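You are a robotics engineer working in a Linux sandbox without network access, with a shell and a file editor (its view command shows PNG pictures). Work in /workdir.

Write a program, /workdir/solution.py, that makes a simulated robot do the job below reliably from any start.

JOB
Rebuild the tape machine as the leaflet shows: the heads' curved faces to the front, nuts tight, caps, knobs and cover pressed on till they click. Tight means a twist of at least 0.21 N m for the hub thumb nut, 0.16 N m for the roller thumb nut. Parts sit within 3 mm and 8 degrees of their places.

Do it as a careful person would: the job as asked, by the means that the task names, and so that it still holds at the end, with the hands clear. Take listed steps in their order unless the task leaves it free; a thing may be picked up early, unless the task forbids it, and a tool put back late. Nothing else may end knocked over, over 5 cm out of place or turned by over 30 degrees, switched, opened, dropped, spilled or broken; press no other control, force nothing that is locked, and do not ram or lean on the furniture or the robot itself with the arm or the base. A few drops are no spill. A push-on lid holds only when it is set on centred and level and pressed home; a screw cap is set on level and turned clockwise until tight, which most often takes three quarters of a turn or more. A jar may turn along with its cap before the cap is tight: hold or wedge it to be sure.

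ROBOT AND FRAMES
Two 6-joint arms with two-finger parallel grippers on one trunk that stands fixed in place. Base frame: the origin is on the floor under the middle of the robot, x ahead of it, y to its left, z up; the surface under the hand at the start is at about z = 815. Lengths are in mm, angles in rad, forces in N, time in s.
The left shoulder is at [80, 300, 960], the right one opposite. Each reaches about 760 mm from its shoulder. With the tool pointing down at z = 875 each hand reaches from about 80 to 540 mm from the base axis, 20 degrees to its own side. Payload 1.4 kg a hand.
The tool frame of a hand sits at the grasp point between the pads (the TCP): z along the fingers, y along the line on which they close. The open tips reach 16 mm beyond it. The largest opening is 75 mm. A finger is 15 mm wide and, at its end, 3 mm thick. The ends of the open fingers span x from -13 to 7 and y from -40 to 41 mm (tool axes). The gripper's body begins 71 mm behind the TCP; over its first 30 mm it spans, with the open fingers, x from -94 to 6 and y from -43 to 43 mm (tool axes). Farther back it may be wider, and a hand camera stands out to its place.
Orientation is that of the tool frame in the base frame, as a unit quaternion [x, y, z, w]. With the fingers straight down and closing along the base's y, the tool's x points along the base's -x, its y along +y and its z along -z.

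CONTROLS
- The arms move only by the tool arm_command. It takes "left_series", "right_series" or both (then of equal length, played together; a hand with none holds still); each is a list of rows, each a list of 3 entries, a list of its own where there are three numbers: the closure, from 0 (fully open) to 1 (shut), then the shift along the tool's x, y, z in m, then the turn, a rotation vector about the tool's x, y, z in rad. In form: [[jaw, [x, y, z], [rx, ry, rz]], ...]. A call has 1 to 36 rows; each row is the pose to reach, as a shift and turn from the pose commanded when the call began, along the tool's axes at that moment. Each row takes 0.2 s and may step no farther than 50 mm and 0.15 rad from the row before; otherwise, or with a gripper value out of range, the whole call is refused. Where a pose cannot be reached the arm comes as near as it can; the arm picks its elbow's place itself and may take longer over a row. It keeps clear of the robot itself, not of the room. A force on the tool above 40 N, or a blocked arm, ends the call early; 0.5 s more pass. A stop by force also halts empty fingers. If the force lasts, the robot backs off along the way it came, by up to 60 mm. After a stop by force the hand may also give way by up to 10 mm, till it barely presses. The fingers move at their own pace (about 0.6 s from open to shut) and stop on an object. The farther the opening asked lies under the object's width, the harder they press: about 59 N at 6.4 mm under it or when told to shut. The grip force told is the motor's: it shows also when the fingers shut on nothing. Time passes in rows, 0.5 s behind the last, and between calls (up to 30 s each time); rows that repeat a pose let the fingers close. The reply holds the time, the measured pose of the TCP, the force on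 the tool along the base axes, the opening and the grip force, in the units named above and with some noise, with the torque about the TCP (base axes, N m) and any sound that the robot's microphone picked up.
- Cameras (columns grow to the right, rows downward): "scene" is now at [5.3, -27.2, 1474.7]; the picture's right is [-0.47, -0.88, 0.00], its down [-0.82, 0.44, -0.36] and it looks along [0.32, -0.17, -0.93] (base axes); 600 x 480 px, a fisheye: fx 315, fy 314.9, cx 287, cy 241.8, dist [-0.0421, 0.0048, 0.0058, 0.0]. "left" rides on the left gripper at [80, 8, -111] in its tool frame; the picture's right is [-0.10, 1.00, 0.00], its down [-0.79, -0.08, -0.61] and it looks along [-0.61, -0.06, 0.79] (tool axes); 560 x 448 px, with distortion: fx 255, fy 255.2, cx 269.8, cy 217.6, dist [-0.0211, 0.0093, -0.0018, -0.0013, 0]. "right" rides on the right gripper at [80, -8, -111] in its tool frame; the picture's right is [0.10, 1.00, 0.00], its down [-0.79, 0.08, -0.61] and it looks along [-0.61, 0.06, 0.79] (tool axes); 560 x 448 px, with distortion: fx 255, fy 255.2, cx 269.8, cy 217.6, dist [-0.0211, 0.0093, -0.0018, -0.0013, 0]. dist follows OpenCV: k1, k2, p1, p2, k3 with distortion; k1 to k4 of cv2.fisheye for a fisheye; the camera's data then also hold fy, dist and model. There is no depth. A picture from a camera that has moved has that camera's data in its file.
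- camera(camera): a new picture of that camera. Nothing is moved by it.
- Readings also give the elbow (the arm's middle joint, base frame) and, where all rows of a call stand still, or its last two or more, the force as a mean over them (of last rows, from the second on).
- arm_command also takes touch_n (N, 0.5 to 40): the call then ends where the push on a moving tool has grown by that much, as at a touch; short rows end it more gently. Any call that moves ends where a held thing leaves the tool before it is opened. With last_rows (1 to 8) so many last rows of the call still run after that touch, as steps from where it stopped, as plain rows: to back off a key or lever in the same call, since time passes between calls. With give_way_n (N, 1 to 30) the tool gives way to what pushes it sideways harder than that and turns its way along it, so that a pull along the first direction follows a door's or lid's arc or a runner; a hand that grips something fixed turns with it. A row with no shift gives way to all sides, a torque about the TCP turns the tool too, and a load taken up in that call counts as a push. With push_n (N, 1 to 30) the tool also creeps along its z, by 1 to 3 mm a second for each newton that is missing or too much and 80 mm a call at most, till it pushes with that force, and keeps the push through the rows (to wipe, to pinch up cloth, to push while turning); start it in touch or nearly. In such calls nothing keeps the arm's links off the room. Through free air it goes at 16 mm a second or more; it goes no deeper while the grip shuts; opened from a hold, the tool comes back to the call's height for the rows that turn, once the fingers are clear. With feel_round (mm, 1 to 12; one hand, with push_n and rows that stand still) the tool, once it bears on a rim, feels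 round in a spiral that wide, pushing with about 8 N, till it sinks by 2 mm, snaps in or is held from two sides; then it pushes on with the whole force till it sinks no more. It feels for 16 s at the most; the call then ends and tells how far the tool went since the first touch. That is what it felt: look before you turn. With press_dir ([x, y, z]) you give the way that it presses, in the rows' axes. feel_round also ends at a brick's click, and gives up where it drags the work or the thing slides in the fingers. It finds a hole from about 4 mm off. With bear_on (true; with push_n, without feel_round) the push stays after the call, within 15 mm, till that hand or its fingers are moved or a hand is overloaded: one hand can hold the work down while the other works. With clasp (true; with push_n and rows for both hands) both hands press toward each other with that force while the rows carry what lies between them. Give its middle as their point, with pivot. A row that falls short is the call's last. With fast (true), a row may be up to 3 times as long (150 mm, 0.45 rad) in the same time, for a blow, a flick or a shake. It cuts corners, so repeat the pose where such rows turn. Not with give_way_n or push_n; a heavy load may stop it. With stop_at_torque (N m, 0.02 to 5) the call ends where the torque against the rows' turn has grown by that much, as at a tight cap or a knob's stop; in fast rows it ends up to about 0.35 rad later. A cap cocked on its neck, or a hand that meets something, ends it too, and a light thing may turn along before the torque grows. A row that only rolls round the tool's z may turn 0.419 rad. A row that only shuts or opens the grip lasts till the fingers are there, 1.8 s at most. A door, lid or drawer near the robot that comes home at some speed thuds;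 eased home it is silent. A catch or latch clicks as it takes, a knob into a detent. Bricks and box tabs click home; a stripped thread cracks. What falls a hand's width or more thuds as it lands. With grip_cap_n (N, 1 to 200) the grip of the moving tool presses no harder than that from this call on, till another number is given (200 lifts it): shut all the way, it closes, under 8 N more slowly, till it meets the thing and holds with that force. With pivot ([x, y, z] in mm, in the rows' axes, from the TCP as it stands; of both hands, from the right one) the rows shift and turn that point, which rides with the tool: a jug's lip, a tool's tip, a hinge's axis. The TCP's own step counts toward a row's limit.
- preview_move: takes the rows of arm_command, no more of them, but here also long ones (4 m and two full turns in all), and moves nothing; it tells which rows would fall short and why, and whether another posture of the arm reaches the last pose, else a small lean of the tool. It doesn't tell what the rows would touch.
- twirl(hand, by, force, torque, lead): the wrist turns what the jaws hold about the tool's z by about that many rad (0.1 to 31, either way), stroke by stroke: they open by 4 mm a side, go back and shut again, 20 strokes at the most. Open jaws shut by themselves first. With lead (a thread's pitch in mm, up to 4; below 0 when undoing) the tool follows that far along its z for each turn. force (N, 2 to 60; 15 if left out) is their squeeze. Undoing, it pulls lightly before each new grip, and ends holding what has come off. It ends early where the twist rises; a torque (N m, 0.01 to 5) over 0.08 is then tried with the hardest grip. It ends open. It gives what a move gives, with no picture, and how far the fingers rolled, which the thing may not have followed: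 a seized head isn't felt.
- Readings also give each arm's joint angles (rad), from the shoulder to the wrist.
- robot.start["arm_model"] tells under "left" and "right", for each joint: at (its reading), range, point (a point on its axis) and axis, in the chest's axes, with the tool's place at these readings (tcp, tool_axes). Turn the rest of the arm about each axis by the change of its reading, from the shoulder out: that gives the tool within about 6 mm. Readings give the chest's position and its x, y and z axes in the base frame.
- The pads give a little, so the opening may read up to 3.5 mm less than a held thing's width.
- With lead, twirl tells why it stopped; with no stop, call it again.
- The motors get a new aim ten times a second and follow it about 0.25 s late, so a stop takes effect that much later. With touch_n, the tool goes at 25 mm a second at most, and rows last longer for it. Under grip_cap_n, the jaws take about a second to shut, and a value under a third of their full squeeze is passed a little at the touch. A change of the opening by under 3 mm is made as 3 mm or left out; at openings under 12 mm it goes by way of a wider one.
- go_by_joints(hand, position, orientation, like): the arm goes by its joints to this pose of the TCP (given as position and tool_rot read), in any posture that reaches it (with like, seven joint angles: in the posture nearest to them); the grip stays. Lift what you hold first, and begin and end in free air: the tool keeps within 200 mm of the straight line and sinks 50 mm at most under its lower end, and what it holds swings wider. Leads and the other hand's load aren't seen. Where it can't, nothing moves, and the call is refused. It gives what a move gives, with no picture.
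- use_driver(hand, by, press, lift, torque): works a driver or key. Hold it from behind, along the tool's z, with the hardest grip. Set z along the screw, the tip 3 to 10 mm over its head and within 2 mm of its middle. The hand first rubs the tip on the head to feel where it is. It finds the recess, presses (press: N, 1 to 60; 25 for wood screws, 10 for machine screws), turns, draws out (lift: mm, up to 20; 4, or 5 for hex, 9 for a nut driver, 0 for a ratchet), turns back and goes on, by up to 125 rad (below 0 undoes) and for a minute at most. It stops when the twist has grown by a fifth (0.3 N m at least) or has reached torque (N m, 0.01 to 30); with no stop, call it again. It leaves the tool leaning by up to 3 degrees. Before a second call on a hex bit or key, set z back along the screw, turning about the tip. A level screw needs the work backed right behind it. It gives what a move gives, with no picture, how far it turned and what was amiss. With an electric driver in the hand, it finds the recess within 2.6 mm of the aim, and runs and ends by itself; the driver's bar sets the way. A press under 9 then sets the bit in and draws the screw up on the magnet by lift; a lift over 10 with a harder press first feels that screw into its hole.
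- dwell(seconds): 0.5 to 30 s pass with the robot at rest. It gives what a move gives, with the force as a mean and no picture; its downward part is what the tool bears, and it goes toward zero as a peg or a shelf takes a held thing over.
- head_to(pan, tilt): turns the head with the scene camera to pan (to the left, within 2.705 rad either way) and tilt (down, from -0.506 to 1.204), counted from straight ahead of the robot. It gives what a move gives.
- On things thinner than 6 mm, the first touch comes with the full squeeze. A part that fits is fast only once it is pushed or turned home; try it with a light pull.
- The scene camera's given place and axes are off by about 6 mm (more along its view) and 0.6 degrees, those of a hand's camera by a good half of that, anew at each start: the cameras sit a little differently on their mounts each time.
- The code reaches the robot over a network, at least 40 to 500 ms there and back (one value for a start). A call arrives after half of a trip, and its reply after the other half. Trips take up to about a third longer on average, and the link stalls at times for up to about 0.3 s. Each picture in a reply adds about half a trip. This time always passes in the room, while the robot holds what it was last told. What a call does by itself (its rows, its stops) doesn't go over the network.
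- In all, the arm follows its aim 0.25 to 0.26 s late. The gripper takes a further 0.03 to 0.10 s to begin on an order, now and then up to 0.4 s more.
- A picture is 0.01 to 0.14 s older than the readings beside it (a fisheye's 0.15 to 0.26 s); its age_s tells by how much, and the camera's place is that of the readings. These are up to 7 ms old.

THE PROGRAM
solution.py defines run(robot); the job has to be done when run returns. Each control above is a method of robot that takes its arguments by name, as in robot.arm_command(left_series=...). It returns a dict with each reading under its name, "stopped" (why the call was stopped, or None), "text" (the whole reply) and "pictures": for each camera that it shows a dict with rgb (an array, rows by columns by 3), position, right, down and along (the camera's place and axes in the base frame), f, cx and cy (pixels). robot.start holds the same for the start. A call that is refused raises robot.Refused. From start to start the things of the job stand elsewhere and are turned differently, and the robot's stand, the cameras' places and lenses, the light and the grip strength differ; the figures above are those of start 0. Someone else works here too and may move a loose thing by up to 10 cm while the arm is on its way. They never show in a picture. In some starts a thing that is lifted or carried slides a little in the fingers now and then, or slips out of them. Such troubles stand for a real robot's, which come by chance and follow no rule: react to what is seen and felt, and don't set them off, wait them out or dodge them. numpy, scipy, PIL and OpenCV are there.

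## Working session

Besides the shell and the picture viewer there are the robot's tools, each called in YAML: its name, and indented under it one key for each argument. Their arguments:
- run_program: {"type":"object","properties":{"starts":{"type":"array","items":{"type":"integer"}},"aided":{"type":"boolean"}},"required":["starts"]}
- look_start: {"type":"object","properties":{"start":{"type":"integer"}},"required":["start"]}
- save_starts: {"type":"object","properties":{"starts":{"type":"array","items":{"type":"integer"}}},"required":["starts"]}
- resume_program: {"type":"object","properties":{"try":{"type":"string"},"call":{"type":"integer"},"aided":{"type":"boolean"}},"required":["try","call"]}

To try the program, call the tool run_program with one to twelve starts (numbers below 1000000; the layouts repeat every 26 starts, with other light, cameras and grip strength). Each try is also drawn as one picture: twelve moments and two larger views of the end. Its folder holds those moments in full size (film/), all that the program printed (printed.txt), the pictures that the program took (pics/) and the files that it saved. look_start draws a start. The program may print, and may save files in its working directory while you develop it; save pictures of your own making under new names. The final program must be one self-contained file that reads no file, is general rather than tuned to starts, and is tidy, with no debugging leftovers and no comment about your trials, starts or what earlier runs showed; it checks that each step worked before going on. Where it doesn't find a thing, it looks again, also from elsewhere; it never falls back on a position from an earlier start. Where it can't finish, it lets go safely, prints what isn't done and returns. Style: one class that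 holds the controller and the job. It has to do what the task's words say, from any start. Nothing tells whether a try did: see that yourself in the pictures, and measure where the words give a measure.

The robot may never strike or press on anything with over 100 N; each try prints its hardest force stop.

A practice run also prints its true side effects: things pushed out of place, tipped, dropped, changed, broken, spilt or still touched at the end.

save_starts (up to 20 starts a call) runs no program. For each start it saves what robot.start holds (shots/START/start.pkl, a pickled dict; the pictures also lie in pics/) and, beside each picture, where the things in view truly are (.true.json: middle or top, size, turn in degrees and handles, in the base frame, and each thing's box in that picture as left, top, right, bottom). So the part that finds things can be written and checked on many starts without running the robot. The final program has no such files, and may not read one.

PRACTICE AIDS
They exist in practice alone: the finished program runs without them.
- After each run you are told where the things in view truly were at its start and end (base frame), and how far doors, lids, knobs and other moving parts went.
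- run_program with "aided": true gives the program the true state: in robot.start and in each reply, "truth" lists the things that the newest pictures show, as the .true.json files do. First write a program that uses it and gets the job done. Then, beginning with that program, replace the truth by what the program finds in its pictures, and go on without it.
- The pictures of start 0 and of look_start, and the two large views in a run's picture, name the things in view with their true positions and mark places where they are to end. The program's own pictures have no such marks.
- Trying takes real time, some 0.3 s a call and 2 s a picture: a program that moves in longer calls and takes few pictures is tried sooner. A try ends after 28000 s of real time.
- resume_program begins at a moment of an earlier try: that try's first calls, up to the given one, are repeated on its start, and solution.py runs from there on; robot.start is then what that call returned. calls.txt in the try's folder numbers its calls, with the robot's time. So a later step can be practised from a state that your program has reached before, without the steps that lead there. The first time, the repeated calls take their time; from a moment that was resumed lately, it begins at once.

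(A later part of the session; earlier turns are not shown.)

run_program:
  starts: [336,337,338,339,340,341,342,343,344,345,346,347]
  aided: false

```text
start 336: the program ran to its end; ended at 1244 s after 457 calls; force stops 0; side effects: none; picture: runs/052_start336/film.png
truly, at the start (base frame, mm): reel table middle [621.0, 23.0, 747.0], turned 164.0 degrees; hub adaptor middle [425.0, 277.0, 753.0], turned 155.0 degrees; guide roller middle [293.0, 245.0, 750.0], turned 168.0 degrees; reel table middle [536.0, -670.0, 747.0], turned -130.0 degrees; hub adaptor middle [280.0, -679.0, 753.0], turned -105.0 degrees; guide roller middle [586.0, -476.0, 750.0], turned 72.0 degrees; erase head middle [397.0, 74.0, 751.0], turned -91.0 degrees; record head middle [248.0, 35.0, 751.0], turned -59.0 degrees; playback head middle [340.0, -7.0, 751.0], turned -99.0 degrees; capstan sleeve middle [526.0, 183.0, 752.0], turned 96.0 degrees; pinch roller middle [559.0, -577.0, 750.0], turned 47.0 degrees; hub thumb nut middle [538.0, 4.0, 748.0], turned -106.0 degrees; roller cap middle [323.0, 139.0, 747.0], turned -51.0 degrees; level knob middle [489.0, 113.0, 750.0], turned -114.0 degrees; hub thumb nut middle [525.0, -500.0, 748.0], turned -68.0 degrees; roller cap middle [428.0, -622.0, 747.0], turned 73.0 degrees
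truly, at the end (base frame, mm): reel table middle [480.0, -113.0, 822.0], turned 149.0 degrees; hub adaptor middle [480.0, -113.0, 842.0], turned 110.0 degrees; guide roller middle [380.0, -73.0, 825.0], turned 153.0 degrees; reel table middle [480.0, -343.0, 822.0], turned -93.0 degrees; hub adaptor middle [480.0, -343.0, 842.0], turned -45.0 degrees; guide roller middle [380.0, -383.0, 825.0], turned 63.0 degrees; erase head middle [382.0, -194.0, 831.0], turned -90.0 degrees; capstan sleeve middle [397.0, -316.0, 827.0], turned 7.0 degrees; pinch roller middle [359.0, -322.0, 825.0], turned 78.0 degrees; hub thumb nut middle [480.0, -113.0, 863.0], turned -84.0 degrees; roller cap middle [380.0, -73.0, 843.0], turned -73.0 degrees; level knob middle [327.0, -103.0, 827.0], turned -152.0 degrees; hub thumb nut middle [480.0, -343.0, 863.0], turned -51.0 degrees; roller cap middle [380.0, -383.0, 843.0], turned 81.0 degrees; level knob middle [327.0, -158.0, 827.0], turned 103.0 degrees; head cover middle [385.0, -228.0, 832.0], turned 90.0 degrees
The tape machine is rebuilt.

start 337: the program ran to its end; ended at 1466 s after 547 calls; force stops 0; side effects: none; picture: runs/052_start337/film.png
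truly, at the start (base frame, mm): reel table middle [529.0, 603.0, 747.0], turned 18.0 degrees; hub adaptor middle [548.0, 348.0, 753.0], turned 19.0 degrees; guide roller middle [428.0, 414.0, 750.0], turned -126.0 degrees; reel table middle [544.0, -129.0, 747.0], turned -85.0 degrees; hub adaptor middle [601.0, -337.0, 753.0], turned 65.0 degrees; guide roller middle [379.0, -370.0, 750.0], turned -46.0 degrees; erase head middle [357.0, 489.0, 751.0], turned -57.0 degrees; record head middle [245.0, 438.0, 751.0], turned 150.0 degrees; playback head middle [415.0, 338.0, 751.0], turned -76.0 degrees; pinch roller middle [233.0, 137.0, 750.0], turned -156.0 degrees; hub thumb nut middle [366.0, 375.0, 748.0], turned -107.0 degrees; roller cap middle [487.0, 485.0, 747.0], turned -92.0 degrees; level knob middle [425.0, 550.0, 750.0], turned -76.0 degrees; hub thumb nut middle [410.0, -179.0, 748.0], turned -105.0 degrees; roller cap middle [490.0, -264.0, 747.0], turned -49.0 degrees; level knob middle [349.0, -228.0, 750.0], turned -135.0 degrees
truly, at the end (base frame, mm): reel table middle [430.0, 237.0, 822.0], turned -26.0 degrees; hub adaptor middle [430.0, 237.0, 842.0], turned -11.0 degrees; guide roller middle [330.0, 277.0, 825.0], turned -149.0 degrees; reel table middle [430.0, 7.0, 822.0], turned -55.0 degrees; hub adaptor middle [430.0, 7.0, 842.0], turned 110.0 degrees; guide roller middle [330.0, -33.0, 825.0], turned 6.0 degrees; erase head middle [332.0, 156.0, 831.0], turned -90.0 degrees; capstan sleeve middle [347.0, 34.0, 827.0], turned 15.0 degrees; pinch roller middle [309.0, 28.0, 825.0], turned -165.0 degrees; hub thumb nut middle [430.0, 237.0, 863.0], turned -157.0 degrees; roller cap middle [330.0, 277.0, 843.0], turned -123.0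 degrees; level knob middle [277.0, 247.0, 827.0], turned -121.0 degrees; hub thumb nut middle [430.0, 7.0, 863.0], turned -88.0 degrees; roller cap middle [330.0, -33.0, 843.0], turned -12.0 degrees; level knob middle [277.0, 192.0, 827.0], turned -83.0 degrees; head cover middle [335.0, 122.0, 832.0], turned 90.0 degrees
Trying again: the playback head did not go onto its post.
The tape machine is rebuilt.

start 338: the program ran to its end; ended at 1409 s after 524 calls; force stops 0; side effects: none; picture: runs/052_start338/film.png
truly, at the start (base frame, mm): reel table middle [605.0, 68.0, 747.0], turned -28.0 degrees; hub adaptor middle [612.0, -172.0, 753.0], turned 7.0 degrees; guide roller middle [621.0, 226.0, 750.0], turned 146.0 degrees; reel table middle [520.0, -666.0, 747.0], turned 110.0 degrees; guide roller middle [508.0, -557.0, 750.0], turned 87.0 degrees; erase head middle [471.0, 115.0, 751.0], turned -110.0 degrees; record head middle [407.0, 95.0, 751.0], turned -17.0 degrees; playback head middle [255.0, -28.0, 751.0], turned 125.0 degrees; capstan sleeve middle [319.0, 255.0, 752.0], turned 105.0 degrees; pinch roller middle [590.0, -508.0, 750.0], turned 29.0 degrees; hub thumb nut middle [418.0, 0.0, 748.0], turned -101.0 degrees; roller cap middle [520.0, 131.0, 747.0], turned -78.0 degrees; level knob middle [468.0, 68.0, 750.0], turned -52.0 degrees; hub thumb nut middle [460.0, -453.0, 748.0], turned -87.0 degrees; roller cap middle [409.0, -516.0, 747.0], turned -104.0 degrees; level knob middle [307.0, -665.0, 750.0], turned -102.0 degrees
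truly, at the end (base frame, mm): reel table middle [480.0, -113.0, 822.0], turned -51.0 degrees; hub adaptor middle [480.0, -113.0, 842.0], turned -8.0 degrees; guide roller middle [380.0, -73.0, 825.0], turned 108.0 degrees; reel table middle [480.0, -343.0, 822.0], turned 139.0 degrees; hub adaptor middle [480.0, -343.0, 842.0], turned 27.0 degrees; guide roller middle [380.0, -383.0, 825.0], turned 102.0 degrees; erase head middle [382.0, -194.0, 831.0], turned -91.0 degrees; pinch roller middle [358.0, -322.0, 825.0], turned 43.0 degrees; hub thumb nut middle [480.0, -113.0, 863.0], turned 89.0 degrees; roller cap middle [380.0, -73.0, 843.0], turned -108.0 degrees; level knob middle [327.0, -103.0, 827.0], turned -74.0 degrees; hub thumb nut middle [480.0, -343.0, 863.0], turned -104.0 degrees; roller cap middle [380.0, -383.0, 843.0], turned -82.0 degrees; level knob middle [327.0, -158.0, 827.0], turned -11.0 degrees; head cover middle [385.0, -228.0, 832.0], turned 90.0 degrees; roller thumb nut middle [359.0, -322.0, 843.0], turned -3.0 degrees
Trying again: the capstan sleeve did not go onto its post.
The tape machine is rebuilt.

start 339: the program ran to its end; ended at 1788 s after 614 calls; force stops 0; side effects: none; picture: runs/052_start339/film.png
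truly, at the start (base frame, mm): reel table middle [314.0, 97.0, 747.0], turned 26.0 degrees; hub adaptor middle [698.0, 139.0, 753.0], turned -23.0 degrees; guide roller middle [342.0, -13.0, 750.0], turned -95.0 degrees; reel table middle [654.0, -186.0, 747.0], turned -106.0 degrees; hub adaptor middle [655.0, -320.0, 753.0], turned -74.0 degrees; guide roller middle [329.0, -713.0, 750.0], turned -53.0 degrees; erase head middle [414.0, 71.0, 751.0], turned -78.0 degrees; record head middle [300.0, -80.0, 751.0], turned -91.0 degrees; playback head middle [542.0, -44.0, 751.0], turned -84.0 degrees; capstan sleeve middle [533.0, 237.0, 752.0], turned 85.0 degrees; pinch roller middle [429.0, -526.0, 750.0], turned -41.0 degrees; hub thumb nut middle [418.0, -56.0, 748.0], turned -118.0 degrees; roller cap middle [521.0, 141.0, 747.0], turned -51.0 degrees; level knob middle [448.0, 167.0, 750.0], turned -7.0 degrees; hub thumb nut middle [616.0, -487.0, 748.0], turned -78.0 degrees; level knob middle [346.0, -655.0, 750.0], turned 81.0 degrees
truly, at the end (base frame, mm): reel table middle [530.0, -163.0, 822.0], turned -19.0 degrees; hub adaptor middle [530.0, -163.0, 842.0], turned -68.0 degrees; guide roller middle [430.0, -123.0, 825.0], turned -118.0 degrees; reel table middle [530.0, -393.0, 822.0], turned -173.0 degrees; hub adaptor middle [530.0, -393.0, 842.0], turned -90.0 degrees; guide roller middle [430.0, -433.0, 825.0], turned -23.0 degrees; erase head middle [432.0, -244.0, 831.0], turned -91.0 degrees; pinch roller middle [409.0, -372.0, 825.0], turned -72.0 degrees; hub thumb nut middle [530.0, -163.0, 863.0], turned -95.0 degrees; roller cap middle [430.0, -123.0, 843.0], turned -81.0 degrees; level knob middle [377.0, -153.0, 827.0], turned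 -38.0 degrees; hub thumb nut middle [530.0, -393.0, 863.0], turned -59.0 degrees; roller cap middle [430.0, -433.0, 843.0], turned 175.0 degrees; level knob middle [377.0, -208.0, 827.0], turned 157.0 degrees; head cover middle [435.0, -278.0, 832.0], turned -90.0 degrees; roller thumb nut middle [409.0, -372.0, 843.0], turned -43.0 degrees
Trying again: what the fingers met is not as wide as the reel table.
The tape machine is rebuilt.

start 340: the program ran to its end; ended at 1456 s after 529 calls; force stops 0; side effects: none; picture: runs/052_start340/film.png
truly, at the start (base frame, mm): reel table middle [512.0, -80.0, 747.0], turned 25.0 degrees; hub adaptor middle [409.0, 302.0, 753.0], turned 154.0 degrees; guide roller middle [184.0, 133.0, 750.0], turned 154.0 degrees; reel table middle [513.0, -222.0, 747.0], turned 64.0 degrees; hub adaptor middle [439.0, -400.0, 753.0], turned 98.0 degrees; guide roller middle [520.0, -556.0, 750.0], turned 4.0 degrees; erase head middle [206.0, 190.0, 751.0], turned -122.0 degrees; record head middle [261.0, 203.0, 751.0], turned -64.0 degrees; playback head middle [294.0, 93.0, 751.0], turned -122.0 degrees; capstan sleeve middle [169.0, 14.0, 752.0], turned -9.0 degrees; pinch roller middle [273.0, -637.0, 750.0], turned -13.0 degrees; hub thumb nut middle [415.0, 149.0, 748.0], turned -79.0 degrees; roller cap middle [281.0, 298.0, 747.0], turned -102.0 degrees; level knob middle [193.0, 236.0, 750.0], turned 103.0 degrees; hub thumb nut middle [296.0, -446.0, 748.0], turned -86.0 degrees; roller cap middle [381.0, -536.0, 747.0], turned -86.0 degrees
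truly, at the end (base frame, mm): reel table middle [380.0, -13.0, 822.0], turned 63.0 degrees; hub adaptor middle [380.0, -13.0, 842.0], turned 108.0 degrees; guide roller middle [280.0, 27.0, 825.0], turned 102.0 degrees; reel table middle [380.0, -243.0, 822.0], turned 56.0 degrees; hub adaptor middle [380.0, -243.0, 842.0], turned 128.0 degrees; guide roller middle [280.0, -283.0, 825.0], turned 42.0 degrees; capstan sleeve middle [297.0, -216.0, 827.0], turned 30.0 degrees; pinch roller middle [259.0, -222.0, 825.0], turned 69.0 degrees; hub thumb nut middle [380.0, -13.0, 863.0], turned -107.0 degrees; roller cap middle [280.0, 27.0, 843.0], turned -157.0 degrees; level knob middle [227.0, -3.0, 827.0], turned 104.0 degrees; hub thumb nut middle [380.0, -243.0, 863.0], turned -44.0 degrees; roller cap middle [280.0, -283.0, 843.0], turned -41.0 degrees; level knob middle [227.0, -58.0, 827.0], turned -21.0 degrees; head cover middle [285.0, -128.0, 832.0], turned 90.0 degrees; roller thumb nut middle [259.0, -222.0, 843.0], turned -161.0 degrees
The tape machine is rebuilt.

start 341: the program ran to its end; ended at 1541 s after 516 calls; force stops 0; side effects: none; picture: runs/052_start341/film.png
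truly, at the start (base frame, mm): reel table middle [501.0, 514.0, 747.0], turned 3.0 degrees; hub adaptor middle [662.0, 263.0, 753.0], turned 119.0 degrees; guide roller middle [618.0, 490.0, 750.0], turned -142.0 degrees; reel table middle [703.0, -210.0, 747.0], turned -161.0 degrees; hub adaptor middle [455.0, -236.0, 753.0], turned -22.0 degrees; guide roller middle [381.0, -121.0, 750.0], turned 100.0 degrees; erase head middle [358.0, 209.0, 751.0], turned -57.0 degrees; record head middle [378.0, 150.0, 751.0], turned 162.0 degrees; playback head middle [420.0, 251.0, 751.0], turned -92.0 degrees; capstan sleeve middle [553.0, 390.0, 752.0], turned -72.0 degrees; pinch roller middle [378.0, -17.0, 750.0], turned 10.0 degrees; hub thumb nut middle [497.0, 326.0, 748.0], turned -59.0 degrees; level knob middle [457.0, 391.0, 750.0], turned -93.0 degrees; hub thumb nut middle [629.0, -269.0, 748.0], turned -65.0 degrees; roller cap middle [619.0, -451.0, 747.0], turned -90.0 degrees; level knob middle [563.0, -277.0, 750.0], turned -76.0 degrees
truly, at the end (base frame, mm): reel table middle [580.0, 137.0, 822.0], turned -39.0 degrees; hub adaptor middle [580.0, 137.0, 842.0], turned 157.0 degrees; guide roller middle [480.0, 177.0, 825.0], turned 173.0 degrees; reel table middle [580.0, -93.0, 822.0], turned 176.0 degrees; hub adaptor middle [580.0, -93.0, 842.0], turned -7.0 degrees; guide roller middle [479.0, -133.0, 825.0], turned 94.0 degrees; capstan sleeve middle [497.0, -66.0, 827.0], turned -86.0 degrees; pinch roller middle [459.0, -72.0, 825.0], turned -35.0 degrees; hub thumb nut middle [580.0, 137.0, 863.0], turned -94.0 degrees; roller cap middle [480.0, 177.0, 843.0], turned -14.0 degrees; level knob middle [427.0, 147.0, 827.0], turned -124.0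 degrees; hub thumb nut middle [580.0, -93.0, 863.0], turned -66.0 degrees; roller cap middle [480.0, -133.0, 843.0], turned -53.0 degrees; level knob middle [427.0, 92.0, 827.0], turned -31.0 degrees; head cover middle [485.0, 22.0, 832.0], turned -90.0 degrees; roller thumb nut middle [459.0, -72.0, 843.0], turned -52.0 degrees
The tape machine is rebuilt.

start 342: the program ran to its end; ended at 1595 s after 540 calls; force stops 0; side effects: none; picture: runs/052_start342/film.png
truly, at the start (base frame, mm): reel table middle [722.0, 329.0, 747.0], turned -82.0 degrees; hub adaptor middle [618.0, 500.0, 753.0], turned 119.0 degrees; guide roller middle [314.0, 125.0, 750.0], turned -7.0 degrees; reel table middle [583.0, -178.0, 747.0], turned -176.0 degrees; hub adaptor middle [509.0, -289.0, 753.0], turned 66.0 degrees; guide roller middle [300.0, -32.0, 750.0], turned 100.0 degrees; erase head middle [435.0, 377.0, 751.0], turned -74.0 degrees; record head middle [309.0, 350.0, 751.0], turned -115.0 degrees; playback head middle [413.0, 324.0, 751.0], turned -112.0 degrees; capstan sleeve middle [597.0, 340.0, 752.0], turned 1.0 degrees; pinch roller middle [638.0, -286.0, 750.0], turned -150.0 degrees; hub thumb nut middle [535.0, 347.0, 748.0], turned 39.0 degrees; roller cap middle [355.0, 400.0, 747.0], turned -22.0 degrees; level knob middle [375.0, 444.0, 750.0], turned -69.0 degrees; hub thumb nut middle [385.0, -145.0, 748.0], turned -121.0 degrees; roller cap middle [390.0, -347.0, 747.0], turned 151.0 degrees
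truly, at the end (base frame, mm): reel table middle [530.0, 187.0, 822.0], turned -77.0 degrees; hub adaptor middle [530.0, 187.0, 842.0], turned 121.0 degrees; guide roller middle [430.0, 226.0, 825.0], turned 151.0 degrees; reel table middle [530.0, -43.0, 822.0], turned 146.0 degrees; hub adaptor middle [530.0, -43.0, 842.0], turned 93.0 degrees; guide roller middle [430.0, -83.0, 825.0], turned -5.0 degrees; capstan sleeve middle [447.0, -16.0, 827.0], turned -25.0 degrees; pinch roller middle [409.0, -22.0, 825.0], turned -112.0 degrees; hub thumb nut middle [530.0, 187.0, 863.0], turned 9.0 degrees; roller cap middle [430.0, 227.0, 843.0], turned -60.0 degrees; level knob middle [377.0, 197.0, 827.0], turned -106.0 degrees; hub thumb nut middle [530.0, -43.0, 863.0], turned -117.0 degrees; roller cap middle [430.0, -83.0, 843.0], turned -178.0 degrees; level knob middle [377.0, 142.0, 827.0], turned -14.0 degrees; head cover middle [435.0, 72.0, 832.0], turned -90.0 degrees; roller thumb nut middle [409.0, -22.0, 843.0], turned -53.0 degrees
Trying again: stopped in row 6 (left hand): the held thing left the tool; the commanded pose is now the measured one.
Trying again: what the fingers met is not as wide as the hub adaptor.
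The tape machine is rebuilt.

start 343: the program ran to its end; ended at 1746 s after 647 calls; force stops 0; side effects: none; picture: runs/052_start343/film.png
truly, at the start (base frame, mm): reel table middle [568.0, 401.0, 747.0], turned -30.0 degrees; hub adaptor middle [268.0, 631.0, 753.0], turned 153.0 degrees; guide roller middle [471.0, 645.0, 750.0], turned -2.0 degrees; reel table middle [548.0, -230.0, 747.0], turned 47.0 degrees; hub adaptor middle [270.0, 50.0, 753.0], turned 11.0 degrees; erase head middle [358.0, 484.0, 751.0], turned -103.0 degrees; record head middle [246.0, 303.0, 751.0], turned -150.0 degrees; playback head middle [308.0, 390.0, 751.0], turned -105.0 degrees; capstan sleeve middle [290.0, 560.0, 752.0], turned -124.0 degrees; pinch roller middle [446.0, -302.0, 750.0], turned 168.0 degrees; hub thumb nut middle [456.0, 393.0, 748.0], turned -100.0 degrees; level knob middle [422.0, 544.0, 750.0], turned -30.0 degrees; hub thumb nut middle [515.0, -105.0, 748.0], turned -83.0 degrees; roller cap middle [445.0, -228.0, 747.0], turned 136.0 degrees; level knob middle [370.0, -246.0, 750.0], turned -73.0 degrees; head cover middle [267.0, -148.0, 757.0], turned 41.0 degrees
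truly, at the end (base frame, mm): reel table middle [480.0, 287.0, 822.0], turned -68.0 degrees; hub adaptor middle [481.0, 287.0, 842.0], turned 78.0 degrees; guide roller middle [380.0, 327.0, 825.0], turned -40.0 degrees; reel table middle [480.0, 57.0, 822.0], turned 90.0 degrees; hub adaptor middle [480.0, 57.0, 842.0], turned 50.0 degrees; guide roller middle [380.0, 17.0, 825.0], turned -84.0 degrees; erase head middle [383.0, 206.0, 831.0], turned -91.0 degrees; capstan sleeve middle [397.0, 84.0, 827.0], turned -179.0 degrees; pinch roller middle [359.0, 78.0, 825.0], turned -140.0 degrees; hub thumb nut middle [480.0, 287.0, 863.0], turned 72.0 degrees; roller cap middle [380.0, 327.0, 843.0], turned -108.0 degrees; level knob middle [327.0, 297.0, 827.0], turned -68.0 degrees; hub thumb nut middle [480.0, 57.0, 863.0], turned -69.0 degrees; roller cap middle [380.0, 17.0, 843.0], turned 166.0 degrees; level knob middle [327.0, 242.0, 827.0], turned -19.0 degrees; head cover middle [385.0, 172.0, 832.0], turned 90.0 degrees
Trying again: the playback head is not seen on its post.
The tape machine is rebuilt.

start 344: the program ran to its end; ended at 1429 s after 514 calls; force stops 0; side effects: none; picture: runs/052_start344/film.png
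truly, at the start (base frame, mm): reel table middle [382.0, 550.0, 747.0], turned 102.0 degrees; hub adaptor middle [491.0, 333.0, 753.0], turned 11.0 degrees; guide roller middle [473.0, 419.0, 750.0], turned 137.0 degrees; reel table middle [227.0, -393.0, 747.0], turned -157.0 degrees; hub adaptor middle [582.0, -369.0, 753.0], turned -22.0 degrees; guide roller middle [562.0, -289.0, 750.0], turned 170.0 degrees; erase head middle [252.0, 345.0, 751.0], turned -102.0 degrees; record head middle [222.0, 195.0, 751.0], turned -98.0 degrees; playback head middle [250.0, 265.0, 751.0], turned -75.0 degrees; capstan sleeve middle [528.0, 270.0, 752.0], turned 118.0 degrees; hub thumb nut middle [337.0, 254.0, 748.0], turned -69.0 degrees; roller cap middle [419.0, 325.0, 747.0], turned 8.0 degrees; level knob middle [288.0, 422.0, 750.0], turned -66.0 degrees; hub thumb nut middle [288.0, -238.0, 748.0], turned -2.0 degrees; roller cap middle [301.0, -339.0, 747.0], turned -101.0 degrees; level knob middle [371.0, -313.0, 750.0], turned 39.0 degrees
truly, at the end (base frame, mm): reel table middle [430.0, 137.0, 822.0], turned 34.0 degrees; hub adaptor middle [430.0, 137.0, 842.0], turned -19.0 degrees; guide roller middle [330.0, 177.0, 825.0], turned 89.0 degrees; reel table middle [430.0, -93.0, 822.0], turned -165.0 degrees; hub adaptor middle [430.0, -93.0, 842.0], turned 15.0 degrees; guide roller middle [330.0, -133.0, 825.0], turned -161.0 degrees; erase head middle [332.0, 56.0, 831.0], turned -88.0 degrees; pinch roller middle [309.0, -72.0, 825.0], turned 14.0 degrees; hub thumb nut middle [430.0, 137.0, 863.0], turned 144.0 degrees; roller cap middle [330.0, 177.0, 843.0], turned -22.0 degrees; level knob middle [277.0, 147.0, 827.0], turned -135.0 degrees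; hub thumb nut middle [430.0, -93.0, 863.0], turned 22.0 degrees; roller cap middle [330.0, -133.0, 843.0], turned -64.0 degrees; level knob middle [277.0, 92.0, 827.0], turned 98.0 degrees; head cover middle [335.0, 22.0, 832.0], turned 90.0 degrees; roller thumb nut middle [309.0, -72.0, 843.0], turned -65.0 degrees
The tape machine is rebuilt.

start 345: the program ran to its end; ended at 1289 s after 490 calls; force stops 0; side effects: none; picture: runs/052_start345/film.png
truly, at the start (base frame, mm): reel table middle [413.0, 434.0, 747.0], turned -91.0 degrees; hub adaptor middle [345.0, 336.0, 753.0], turned 177.0 degrees; guide roller middle [532.0, 297.0, 750.0], turned -1.0 degrees; reel table middle [668.0, -305.0, 747.0], turned -50.0 degrees; hub adaptor middle [672.0, -218.0, 753.0], turned 98.0 degrees; guide roller middle [326.0, -65.0, 750.0], turned 94.0 degrees; erase head middle [435.0, 286.0, 751.0], turned -165.0 degrees; record head middle [379.0, 274.0, 751.0], turned -56.0 degrees; playback head middle [302.0, 107.0, 751.0], turned -121.0 degrees; capstan sleeve middle [554.0, 449.0, 752.0], turned -89.0 degrees; pinch roller middle [475.0, -543.0, 750.0], turned -11.0 degrees; hub thumb nut middle [568.0, 246.0, 748.0], turned -162.0 degrees; roller cap middle [616.0, 352.0, 747.0], turned -83.0 degrees; level knob middle [503.0, 250.0, 750.0], turned -67.0 degrees; hub thumb nut middle [419.0, -255.0, 748.0], turned -68.0 degrees; roller cap middle [342.0, -489.0, 747.0], turned -128.0 degrees
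truly, at the end (base frame, mm): reel table middle [530.0, 87.0, 822.0], turned -136.0 degrees; hub adaptor middle [530.0, 87.0, 842.0], turned 143.0 degrees; guide roller middle [430.0, 127.0, 825.0], turned -31.0 degrees; reel table middle [529.0, -143.0, 822.0], turned -27.0 degrees; hub adaptor middle [530.0, -143.0, 842.0], turned 97.0 degrees; guide roller middle [430.0, -184.0, 825.0], turned 35.0 degrees; erase head middle [432.0, 6.0, 831.0], turned -90.0 degrees; capstan sleeve middle [447.0, -116.0, 827.0], turned 177.0 degrees; pinch roller middle [409.0, -122.0, 825.0], turned 48.0 degrees; hub thumb nut middle [530.0, 87.0, 863.0], turned 173.0 degrees; roller cap middle [430.0, 127.0, 843.0], turned -122.0 degrees; level knob middle [377.0, 97.0, 827.0], turned -98.0 degrees; hub thumb nut middle [530.0, -143.0, 863.0], turned 109.0 degrees; roller cap middle [430.0, -183.0, 843.0], turned -77.0 degrees; level knob middle [377.0, 42.0, 827.0], turned -56.0 degrees; head cover middle [435.0, -28.0, 832.0], turned -90.0 degrees
Trying again: the fingers did not come down round the hub adaptor.
The tape machine is rebuilt.

start 346: the program ran to its end; ended at 1348 s after 482 calls; force stops 0; side effects: none; picture: runs/052_start346/film.png
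truly, at the start (base frame, mm): reel table middle [309.0, 92.0, 747.0], turned 175.0 degrees; hub adaptor middle [591.0, 278.0, 753.0], turned 30.0 degrees; guide roller middle [681.0, 339.0, 750.0], turned -161.0 degrees; reel table middle [637.0, -298.0, 747.0], turned 12.0 degrees; hub adaptor middle [567.0, -398.0, 753.0], turned -90.0 degrees; guide roller middle [319.0, -51.0, 750.0], turned -74.0 degrees; erase head middle [421.0, 329.0, 751.0], turned 130.0 degrees; record head middle [330.0, 306.0, 751.0], turned -109.0 degrees; playback head middle [403.0, 270.0, 751.0], turned -115.0 degrees; capstan sleeve middle [598.0, 346.0, 752.0], turned -44.0 degrees; pinch roller middle [345.0, -393.0, 750.0], turned -45.0 degrees; hub thumb nut middle [488.0, 338.0, 748.0], turned -112.0 degrees; roller cap middle [596.0, 442.0, 747.0], turned -66.0 degrees; level knob middle [345.0, 409.0, 750.0], turned 150.0 degrees; hub thumb nut middle [473.0, -202.0, 748.0], turned -65.0 degrees; roller cap middle [452.0, -313.0, 747.0], turned 160.0 degrees
truly, at the end (base frame, mm): reel table middle [530.0, 137.0, 822.0], turned 47.0 degrees; hub adaptor middle [530.0, 137.0, 842.0], turned 30.0 degrees; guide roller middle [430.0, 177.0, 825.0], turned 175.0 degrees; reel table middle [530.0, -93.0, 822.0], turned 35.0 degrees; hub adaptor middle [530.0, -93.0, 842.0], turned -53.0 degrees; guide roller middle [430.0, -133.0, 825.0], turned 99.0 degrees; capstan sleeve middle [447.0, -67.0, 827.0], turned -69.0 degrees; pinch roller middle [409.0, -72.0, 825.0], turned 8.0 degrees; hub thumb nut middle [530.0, 137.0, 863.0], turned -142.0 degrees; roller cap middle [430.0, 177.0, 843.0], turned -95.0 degrees; level knob middle [377.0, 147.0, 827.0], turned 105.0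 degrees; hub thumb nut middle [530.0, -93.0, 863.0], turned -92.0 degrees; roller cap middle [430.0, -133.0, 843.0], turned -172.0 degrees; level knob middle [377.0, 92.0, 827.0], turned -13.0 degrees; head cover middle [435.0, 22.0, 832.0], turned -90.0 degrees; roller thumb nut middle [409.0, -72.0, 843.0], turned -75.0 degrees
The tape machine is rebuilt.

start 347: the program crashed; ended at 6449 s after 786 calls; force stops 0; side effects: none; picture: runs/052_start347/film.png
truly, at the start (base frame, mm): reel table middle [492.0, 503.0, 747.0], turned -26.0 degrees; hub adaptor middle [635.0, 248.0, 753.0], turned 143.0 degrees; hub adaptor middle [419.0, -561.0, 753.0], turned 176.0 degrees; guide roller middle [729.0, -244.0, 750.0], turned 28.0 degrees; erase head middle [533.0, 321.0, 751.0], turned 77.0 degrees; record head middle [379.0, 218.0, 751.0], turned -71.0 degrees; playback head middle [446.0, 206.0, 751.0], turned -69.0 degrees; capstan sleeve middle [367.0, 136.0, 752.0], turned -43.0 degrees; pinch roller middle [581.0, -488.0, 750.0], turned -163.0 degrees; hub thumb nut middle [433.0, 273.0, 748.0], turned 122.0 degrees; level knob middle [385.0, 363.0, 750.0], turned -148.0 degrees; hub thumb nut middle [471.0, -271.0, 748.0], turned 29.0 degrees; roller cap middle [539.0, -350.0, 747.0], turned 90.0 degrees; level knob middle [461.0, -408.0, 750.0], turned -70.0 degrees; head cover middle [397.0, -384.0, 757.0], turned -90.0 degrees; roller thumb nut middle [485.0, -341.0, 748.0], turned -20.0 degrees
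truly, at the end (base frame, mm): reel table middle [492.0, 503.0, 747.0], turned -26.0 degrees; hub adaptor middle [635.0, 248.0, 753.0], turned 143.0 degrees; guide roller middle [691.0, -16.0, 750.0], turned -136.0 degrees; reel table middle [691.0, -71.0, 747.0], turned 63.0 degrees; hub adaptor middle [419.0, -561.0, 753.0], turned 176.0 degrees; guide roller middle [407.0, -306.0, 750.0], turned 27.0 degrees; erase head middle [533.0, 321.0, 751.0], turned 77.0 degrees; record head middle [379.0, 218.0, 751.0], turned -71.0 degrees; playback head middle [446.0, 206.0, 751.0], turned -69.0 degrees; capstan sleeve middle [367.0, 136.0, 752.0], turned -43.0 degrees; pinch roller middle [581.0, -488.0, 750.0], turned -163.0 degrees; hub thumb nut middle [433.0, 273.0, 748.0], turned 122.0 degrees; level knob middle [385.0, 363.0, 750.0], turned -148.0 degrees; hub thumb nut middle [471.0, -271.0, 748.0], turned 29.0 degrees; roller cap middle [539.0, -350.0, 747.0], turned 90.0 degrees; level knob middle [461.0, -408.0, 750.0], turned -70.0 degrees
truly, parts that move: tape machine deck rewind key slides from 0 (shut) to 2 (open) mm: -0 at the start, -0 to -0 on the way, -0 at the end
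, in clear_awkward_parts
    self.bring_out(part)
    ~~~~~~~~~~~~~~^^^^^^
  File "solution.py", line 2483, in bring_out
    self.take_rake(push.arm)
    ~~~~~~~~~~~~~~^^^^^^^^^^
  File "solution.py", line 2357, in take_rake
    self.advance(cover, pose(SEATS[COVER.name][0]))
    ~~~~~~~~~~~~^^^^^^^^^^^^^^^^^^^^^^^^^^^^^^^^^^^
  File "solution.py", line 2568, in advance
    self.observe(self.look_at(part))
                 ~~~~~~~~~~~~^^^^^^
  File "solution.py", line 1556, in look_at
    return self.look_for(carried(part.pose, part_hull(part.kind)[::5] * (1, 1, 0.5) + part.kind.height / 2 * UP), arms=arm and [arm])
           ~~~~~~~~~~~~~^^^^^^^^^^^^^^^^^^^^^^^^^^^^^^^^^^^^^^^^^^^^^^^^^^^^^^^^^^^^^^^^^^^^^^^^^^^^^^^^^^^^^^^^^^^^^^^^^^^^^^^^^^^^^
  File "solution.py", line 1546, in look_for
    self.travel(arm, true_tool(arm, angles), 0 if arm.load else FULL_OPENING)
    ~~~~~~~~~~~^^^^^^^^^^^^^^^^^^^^^^^^^^^^^^^^^^^^^^^^^^^^^^^^^^^^^^^^^^^^^^
  File "solution.py", line 1782, in travel
    self.climb(arm, down, goal[2, 3] + 12, gaps_at)
    ~~~~~~~~~~^^^^^^^^^^^^^^^^^^^^^^^^^^^^^^^^^^^^^
  File "solution.py", line 1766, in climb
    if np.argmax(scores) or gaps_at(options[:1])[0] < 10:
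                            ~~~~~~~^^^^^^^^^^^^^
  File "solution.py", line 1779, in gaps_at
    return self.clearance(arm, np.asarray(angles), opening, solids, load, 22)
           ~~~~~~~~~~~~~~^^^^^^^^^^^^^^^^^^^^^^^^^^^^^^^^^^^^^^^^^^^^^^^^^^^^
  File "solution.py", line 1618, in clearance
    tools = true_tool(arm, angles)
  File "solution.py", line 280, in true_tool
    return arm_base(arm, errors) @ arm_frames(arm, angles + angle_errors(angles, errors), errors[..., 22:25])[0]
           ~~~~~~~~^^^^^^^^^^^^^
  File "solution.py", line 274, in arm_base
    return arm.base @ pose(arm.foot) @ from_twist(errors[..., :6]) @ pose(-arm.foot)
                                       ~~~~~~~~~~^^^^^^^^^^^^^^^^^
  File "solution.py", line 201, in from_twist
    return pose(twist[..., :3], axes.reshape(twist.shape[:-1] + (3, 3)))
  File "solution.py", line 179, in pose
    matrix = np.zeros(np.broadcast_shapes(place.shape[:-1], axes.shape[:-2]) + (4, 4))
                      ~~~~~~~~~~~~~~~~~~~^^^^^^^^^^^^^^^^^^^^^^^^^^^^^^^^^^^
    return _broadcast_shape(*arrays)
RecursionError: maximum recursion depth exceeded
```

```bash
cd /workdir; ls runs/052_start347 | head; head -c 1500 runs/052_start347/printed.txt; echo; tail -n 3 runs/052_start347/calls.txt | cut -c1-200; cat dev/src/75_rake.py
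```

```text
calls.txt
film
film.png
pics
printed.txt
solution.py
Trying again: the head cover did not come down behind the reel table.
Trying again: the head cover did not come down behind the reel table.
Trying again: the head cover did not come down behind the reel table.
Trying again: the head cover did not come down behind the reel table.
Trying again: the head cover did not come down behind the reel table.
Trying again: stopped in row 8 (right hand): the held thing left the tool; the commanded pose is now the measured one.
Traceback (most recent call last):
  File "solution.py", line 2663, in run
    TapeMachineJob(robot).run()
    ~~~~~~~~~~~~~~~~~~~~~~~~~^^
  File "solution.py", line 2649, in run
    self.clear_awkward_parts()
    ~~~~~~~~~~~~~~~~~~~~~~~~^^
  File "solution.py", line 2501, in clear_awkward_parts
    self.bring_out(part)
    ~~~~~~~~~~~~~~^^^^^^
  File "solution.py", line 2483, in bring_out
    self.take_rake(push.arm)
    ~~~~~~~~~~~~~~^^^^^^^^^^
  File "solution.py", line 2357, in take_rake
    self.advance(cover, pose(SEATS[COVER.name][0]))
    ~~~~~~~~~~~~^^^^^^^^^^^^^^^^^^^^^^^^^^^^^^^^^^^
  File "solution.py", line 2571, in advance
    self.clear_awkward_parts()
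    ~~~~~~~~~~~~~~~~~~~~~~~~^^
  File "solution.py", line 2501, in clear_awkward_parts
    self.bring_out(part)
    ~~~~~~~~~~~~~~^^^^^^
784 6427.9 s camera
785 6449.0 s arm_command
786 6449.1 s camera

    # ------------------------------------------------------------------------------------------------- awkward parts
    # Some parts stand where no hand can grip them: far behind the deck, or in the gap before it.  They are pushed into
    # the open with the head cover, held by one end, before anything is fitted.

    def awkwardness(self, kind, places):
        """How far places on the table are from the open ground beside the deck, where a hand has room and reach.

        Behind the deck, a part gains nothing by going along it till it stands far enough out to pass the tabs.
        """
        x, y = places[:, 0], np.abs(places[:, 1])
        too_close = (x > DECK_HALF[0]) * np.maximum(146 + kind.radius - x, 0)
        penned = (too_close > 4) & (y < 145)
        return (np.maximum(DECK_HALF[1] + 75 - y * ~penned, 0) + 2 * np.maximum(self.reaches(places).min(0) - 630, 0)
                + np.maximum(220 - carried(self.deck, places)[:, 0], 0) + 6 * too_close * np.clip((DECK_HALF[1] + 20 - y) / 15, 0, 1))

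    def by_shelf(self, part):
        return bool(distances(part.pose[None, :3, 3] * (1, 1, 0), [self.shelf])[0] < 15)

    def rake_holds(self, narrow):
        """Each hand with each hold that it could have on the rake, and what a push is worth after getting that hold."""
        options = [(arm, inverse(arm.load.in_hand), 1.0) for arm in self.arms.values() if arm.load]
        holds_ = [rake_hold(pitch) for pitch in RAKE_PITCHES] + [rake_hold(-1.25, (0, 44, 27))] * narrow
        return options + [(arm, hold, 0.7 if arm.load else 0.6 if hold is holds_[0] else 0.45) for arm in self.arms.values() for hold in holds_]

    def best_push(self, part):
        """The straight push with the head cover that helps a part most, or None.

        Close by the robot's shelf there is little room: the cover is held by its corner, and may brush along the shelf.
        """
        kind, cover, best = part.kind, self.loose_parts(COVER)[0], Record(score=0.0, arm=None)
        solids = [solid for solid in self.solids(without=part) if solid not in part_solids(cover.kind, cover.pose)]
        narrow, (x, y) = self.by_shelf(part), part.pose[:2, 3]
        if x > DECK_HALF[0] and abs(y) < DECK_HALF[1]:
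            part.pose = pose((max(DECK_HALF[0] + (kind.box or [kind.radius])[0] + 0.5 - x, 0), 0, 0)) @ part.pose
        solids[solids.index(self.shelf)] = np.subtract(self.shelf, (0, 0, 0, 4 * narrow, 0, 0, 0, 0))
        stances, costs = rake_stances(kind)
        if narrow:
            stances, costs = map(np.concatenate, zip((stances, costs), rake_stances(kind, np.zeros(1), np.arange(-19, 20), -2.5)))
        lengths = np.arange(0, 301, 15.0)
        for turn in about(2, HEADINGS):
            way = turn[:, 0]
            places = part.pose[:3, 3] + np.outer(lengths, way)
            gaps = distances(places + 2 * UP, [solid for solid in solids if solid[7] > TABLE], 60) - (kind.box or [kind.radius])[0]
            free = (gaps > min(gaps[0], 6) - 1.5) & self.on_table(places, 25)
            gains = self.awkwardness(kind, places[:1]) - self.awkwardness(kind, places) - 0.2 * lengths
            gains = gains[:np.argmin(np.r_[True, free[1:], False])]
            moves = [(0, height * UP) for height in (0, 30, 60 + 20 * narrow)]
            moves += [(i, way * (lengths[i] + RAKE_LEAD)) for i in range(1, len(gains))]
            for arm, hold, worth in self.rake_holds(narrow):
                load = carried(inverse(hold), part_hull(COVER))
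                starts = pose(places[0] - way * (kind.radius + RAKE_LEAD), turn) @ stances @ hold
                alive, least = np.flatnonzero(worth * gains.max() / (1 + 0.12 * costs) > best.score), np.full(len(starts), 7.0)
                for i, move in moves:
                    angles = angles_for(arm, pose(move) @ starts[alive])
                    angles, alive = (a[joint_room(arm, angles) > 0.02] for a in (angles, alive))
                    if len(alive):
                        near = solids + part_solids(kind, part.pose) * (i == 0)
                        least[alive] = np.minimum(least[alive], self.clearance(arm, angles, RAKE_WIDTH, near, load, 7))
                        alive = alive[least[alive] > 1 - 3 * narrow]
                    if not len(alive):
                        break
                    scores = worth * (gains[i] - 8) / (1 + 0.12 * costs[alive] + 0.03 * (7 - least[alive]) ** 2)
                    if scores.max() > best.score:
                        j = alive[np.argmax(scores)]
                        best = Record(score=scores.max(), arm=arm, hold=hold, ready=worth == 1, way=way, length=min(lengths[i], 135),
                                      frame=starts[j] @ inverse(hold), gap=least[j], narrow=narrow, rise=80 if narrow else 30)
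        return best if best.arm else None

    def rake_costs(self, arm, frames, solids, pitch=RAKE_PITCHES[0]):
        """What it costs a hand to take the cover, lying at each of some poses, by the one end and by the other."""
        tools = (frames[:, None] @ pose(axes=about(2, [0, np.pi])) @ rake_hold(pitch)).reshape(-1, 4, 4)
        return self.rate(arm, tools, np.tile(35 * UP, (len(tools), 1)), RAKE_WIDTH + 14, solids).reshape(-1, 2)

    def take_rake(self, arm):
        """Make one move toward having the head cover in a hand, held by its end."""
        cover = self.loose_parts(COVER)[0]
        if cover.in_hand is not None:
            self.stow(self.holder(), raker=arm)
            return
        if cover.kind is not COVER or self.in_doubt(cover):
            self.advance(cover, pose(SEATS[COVER.name][0]))
            return
        costs = self.rake_costs(arm, cover.pose[None], self.solids(without=cover))[0]
        say('== rake',arm.hand,self.robot.t,len(self.robot.log),cover.pose[:3,3].round(),costs.min()) #DBG
        if costs.min() > 9 + 4 * cover.moves:
            self.set_aside(cover, raker=arm)
            return
        cover.pose = cover.pose @ pose(axes=about(2, np.pi * np.argmin(costs)))
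        pick = Record(arm=arm, hold=rake_hold(RAKE_PITCHES[0]), out=35 * UP, width=RAKE_WIDTH, opening=RAKE_WIDTH + 14,
                      blind=False, shift=0, square=True)
        if self.approach(cover, pick):
            self.pick_up(cover, pick)

    def sidestep(self, arm, start, misses):
        """After the rake has come down on top of something, it is let down a little aside, where there is most room."""
        starts = pose(3 * NEIGHBOURS[1:]) @ start
        angles = angles_for(arm, starts)
        gaps = self.clearance(arm, angles, RAKE_WIDTH, self.solids(), self.load_points(arm)) - 100 * (joint_room(arm, angles) < 0.005)
        return starts[np.argsort(-gaps)[(misses - 1) % 5]] if misses else start

    def lower_rake(self, arm, start, push):
        """Let the rake down, and return the tool's pose there, or None where it meets something on the way.

        In the narrows it is first laid lightly against the shelf, which then guides it past the deck.
        """
        if push.narrow:
            ahead = self.deck[0, :3]
            gap = distances(carried(start @ arm.load.in_hand, part_hull(COVER)), [self.shelf]).min()
            self.settle(arm, pose((8 - gap) * ahead + push.rise * UP) @ start, 1.5)
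            self.shift(arm, pose((-5 - gap) * ahead + push.rise * UP) @ start, 6)
            say('  against',gap.round(1),(self.tool(arm)-start)[:3,3],arm.force) #DBG
            start = pose(ahead * ((self.tool(arm) - start)[:3, 3] @ ahead)) @ start
        else:
            self.settle(arm, raised(start, push.rise), 1.5)
        for height in np.linspace(push.rise, 0, 1 + push.rise // 26)[1:]:
            self.shift(arm, raised(start, height), 10)
            say('  lowered',round(height),(raised(start,height)-self.tool(arm))[:3,3],arm.force) #DBG
            if self.distance_to(arm, raised(start, height)) > 12:
                return None
        if self.distance_to(arm, start) > 4:
            self.shift(arm, start, 10)
        return start if self.distance_to(arm, start) < 7 else None

    def push_part(self, part, push):
        """Let the rake down behind a part, push that along the table, and look where it has got to."""
        arm, cover, planned, off_shelf = push.arm, push.arm.load, part.pose, pose(10 * push.narrow * self.deck[0, :3])
        self.use(arm)
        self.travel(arm, off_shelf @ raised(push.frame @ push.hold, push.rise + 5))
        view = self.look(arm)
        self.check_hold(view)
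        self.observe(view)
        start = pose((part.pose - planned)[:3, 3]) @ push.frame @ inverse(cover.in_hand)
        if part not in self.parts or np.linalg.norm((start - push.frame @ push.hold)[:3, 3]) > 4 + push.gap + 3 * push.narrow:
            return
        start = self.lower_rake(arm, self.sidestep(arm, start, part.misses), push)
        lowered = start is not None
        part.misses = 0 if lowered else part.misses + 1
        for length in np.linspace(0, push.length + RAKE_LEAD, 2 + int(push.length / 40)) if lowered else ():
            self.shift(arm, pose(push.way * length) @ start, 10)
            part.pose = pose(push.way * max((self.tool(arm) - start)[:3, 3] @ push.way - RAKE_LEAD, 0)) @ planned
            say('  pushed',round(length),(pose(push.way*length)@start-self.tool(arm))[:3,3],arm.force) #DBG
            if self.distance_to(arm, pose(push.way * length) @ start) > 14:
                break
        self.move_straight(arm, pose(12 * UP - 5 * lowered * push.way) @ self.relaxed(arm), 10, wait=False)
        if push.narrow:
            self.move_straight(arm, raised(self.aimed(arm), push.rise * lowered + 1), 15, wait=False)
            self.move_straight(arm, off_shelf @ self.aimed(arm), 10, wait=False)
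        part.sharpness = 0.0
        view = self.look_at(part, arm)
        self.measure_held(view, cover)
        self.observe(view)
        say('  now',part in self.parts,part.kind.name,part.pose[:2,3].round(),self.check(part)) #DBG
        if not lowered:
            raise Trouble(f"the head cover did not come down behind the {part.kind.name}")
        if np.linalg.norm((part.pose - planned)[:3, 3]) > 25:
            part.failures = 0

    def set_aside(self, part, **options):
        """Move a part to a waiting place."""
        picks = self.picks(part.kind, part.pose, self.solids(without=part))
        plan = self.relay_move(part, picks, pose(SEATS[part.kind.name][0]), **options)
        say('== aside',part.kind.name,self.robot.t,len(self.robot.log),part.pose[:2,3].round(),plan.pick and (plan.pick.arm.hand,round(plan.pick.cost,1),round(plan.cost,1),plan.frame[:3,3])) #DBG
        if plan.pick is None:
            self.mistrust(part)
            raise Trouble(f"no hand can take hold of the {part.kind.name}")
        if self.approach(part, plan.pick):
            self.pick_up(part, plan.pick)
            self.put_down(plan.pick.arm, plan.frame)

    def neighbours(self, part, reach):
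        """The other loose parts within some reach of a part, the nearest first."""
        def gap(other):
            return np.linalg.norm((other.pose - part.pose)[:3, 3])

        return sorted((other for other in self.parts if other is not part and other.in_hand is None and other.seat is None
                       and gap(other) < reach), key=gap)

    def make_room(self, part):
        """Set aside the nearest of a part's neighbours that is easily gripped.  Returns whether there is one."""
        for other in self.neighbours(part, 135):
            if self.picks(other.kind, other.pose, self.solids(without=other), 14):
                if self.holder():
                    self.stow(self.holder(), panel=False)
                self.set_aside(other, panel=False, keep_free=[cylinder(*part.pose[:2, 3], 170, TABLE, TABLE + 10)])
                return True
        return False

    def bring_out(self, part):
        """Make one move toward having an awkward part in the open."""
        holder = self.holder()
        if self.in_doubt(part):
            self.examine(part)
            return
        if part.sharpness < 0.6:
            view = self.look_at(part)
            if part in self.observe(view) and view.located:
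                self.measure(view, part, 4.0)
            part.sharpness = max(part.sharpness, 0.6)
            return
        if not holder and part.failures < 2 and self.picks(part.kind, part.pose, self.solids(without=part), 14):
            self.set_aside(part, panel=False)
            return
        if not holder and not part.failures and self.by_shelf(part) and self.make_room(part):
            return
        if self.wanted(COVER) and not self.loose_parts(COVER):
            self.take_stock(COVER)
        push = part.kind.upright is not COVER and self.loose_parts(COVER) and self.best_push(part)
        say('== push',part.kind.name,self.robot.t,len(self.robot.log),part.pose[:2,3].round(),push and (push.arm.hand,pitch_of(push.hold).round(2),push.ready,push.way[:2],push.length,round(push.score),push.gap.round(1),push.frame[:3,1].round(2))) #DBG
        if push and push.ready:
            self.push_part(part, push)
        elif push and push.arm is holder:
            self.regrip(holder, -1, [pitch_of(push.hold) + QUARTER], list(carried(push.hold, PAD[None])[0]))
        elif push:
            self.take_rake(push.arm)
        else:
            part.failures += 1
            for other in self.neighbours(part, 80):
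                self.mistrust(other)
            if part.failures > 1:
                self.make_room(part)

    def clear_awkward_parts(self):
        """Bring every part that no hand could take well at its turn into the open."""
        for _ in range(60):
            parts = [part for kind in KINDS.values() for part in self.loose_parts(kind)[:self.wanted(kind)]
                     if not part.handy and part.in_hand is None and part.seat is None and part.failures < 7]
            for part in parts:
                part.handy = bool(self.picks(part.kind, part.pose, self.solids_at_turn(part), HANDY_COST))
            part = min((part for part in parts if not part.handy), key=lambda part: part.failures, default=None)
            try:
                if part:
                    self.bring_out(part)
                elif any(len(self.loose_parts(kind)) < self.wanted(kind) for kind in KINDS.values()):
                    self.take_stock(*KINDS.values())
                else:
                    break
            except MISHAPS as trouble:
                say('  TROUBLE',self.robot.t,trouble if isinstance(trouble,Trouble) else traceback.format_exc()) #DBG
                if not part:
                    break
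                part.failures += 1
                self.recover(trouble, keep=COVER)
        self.recover(None, panel=False)
```

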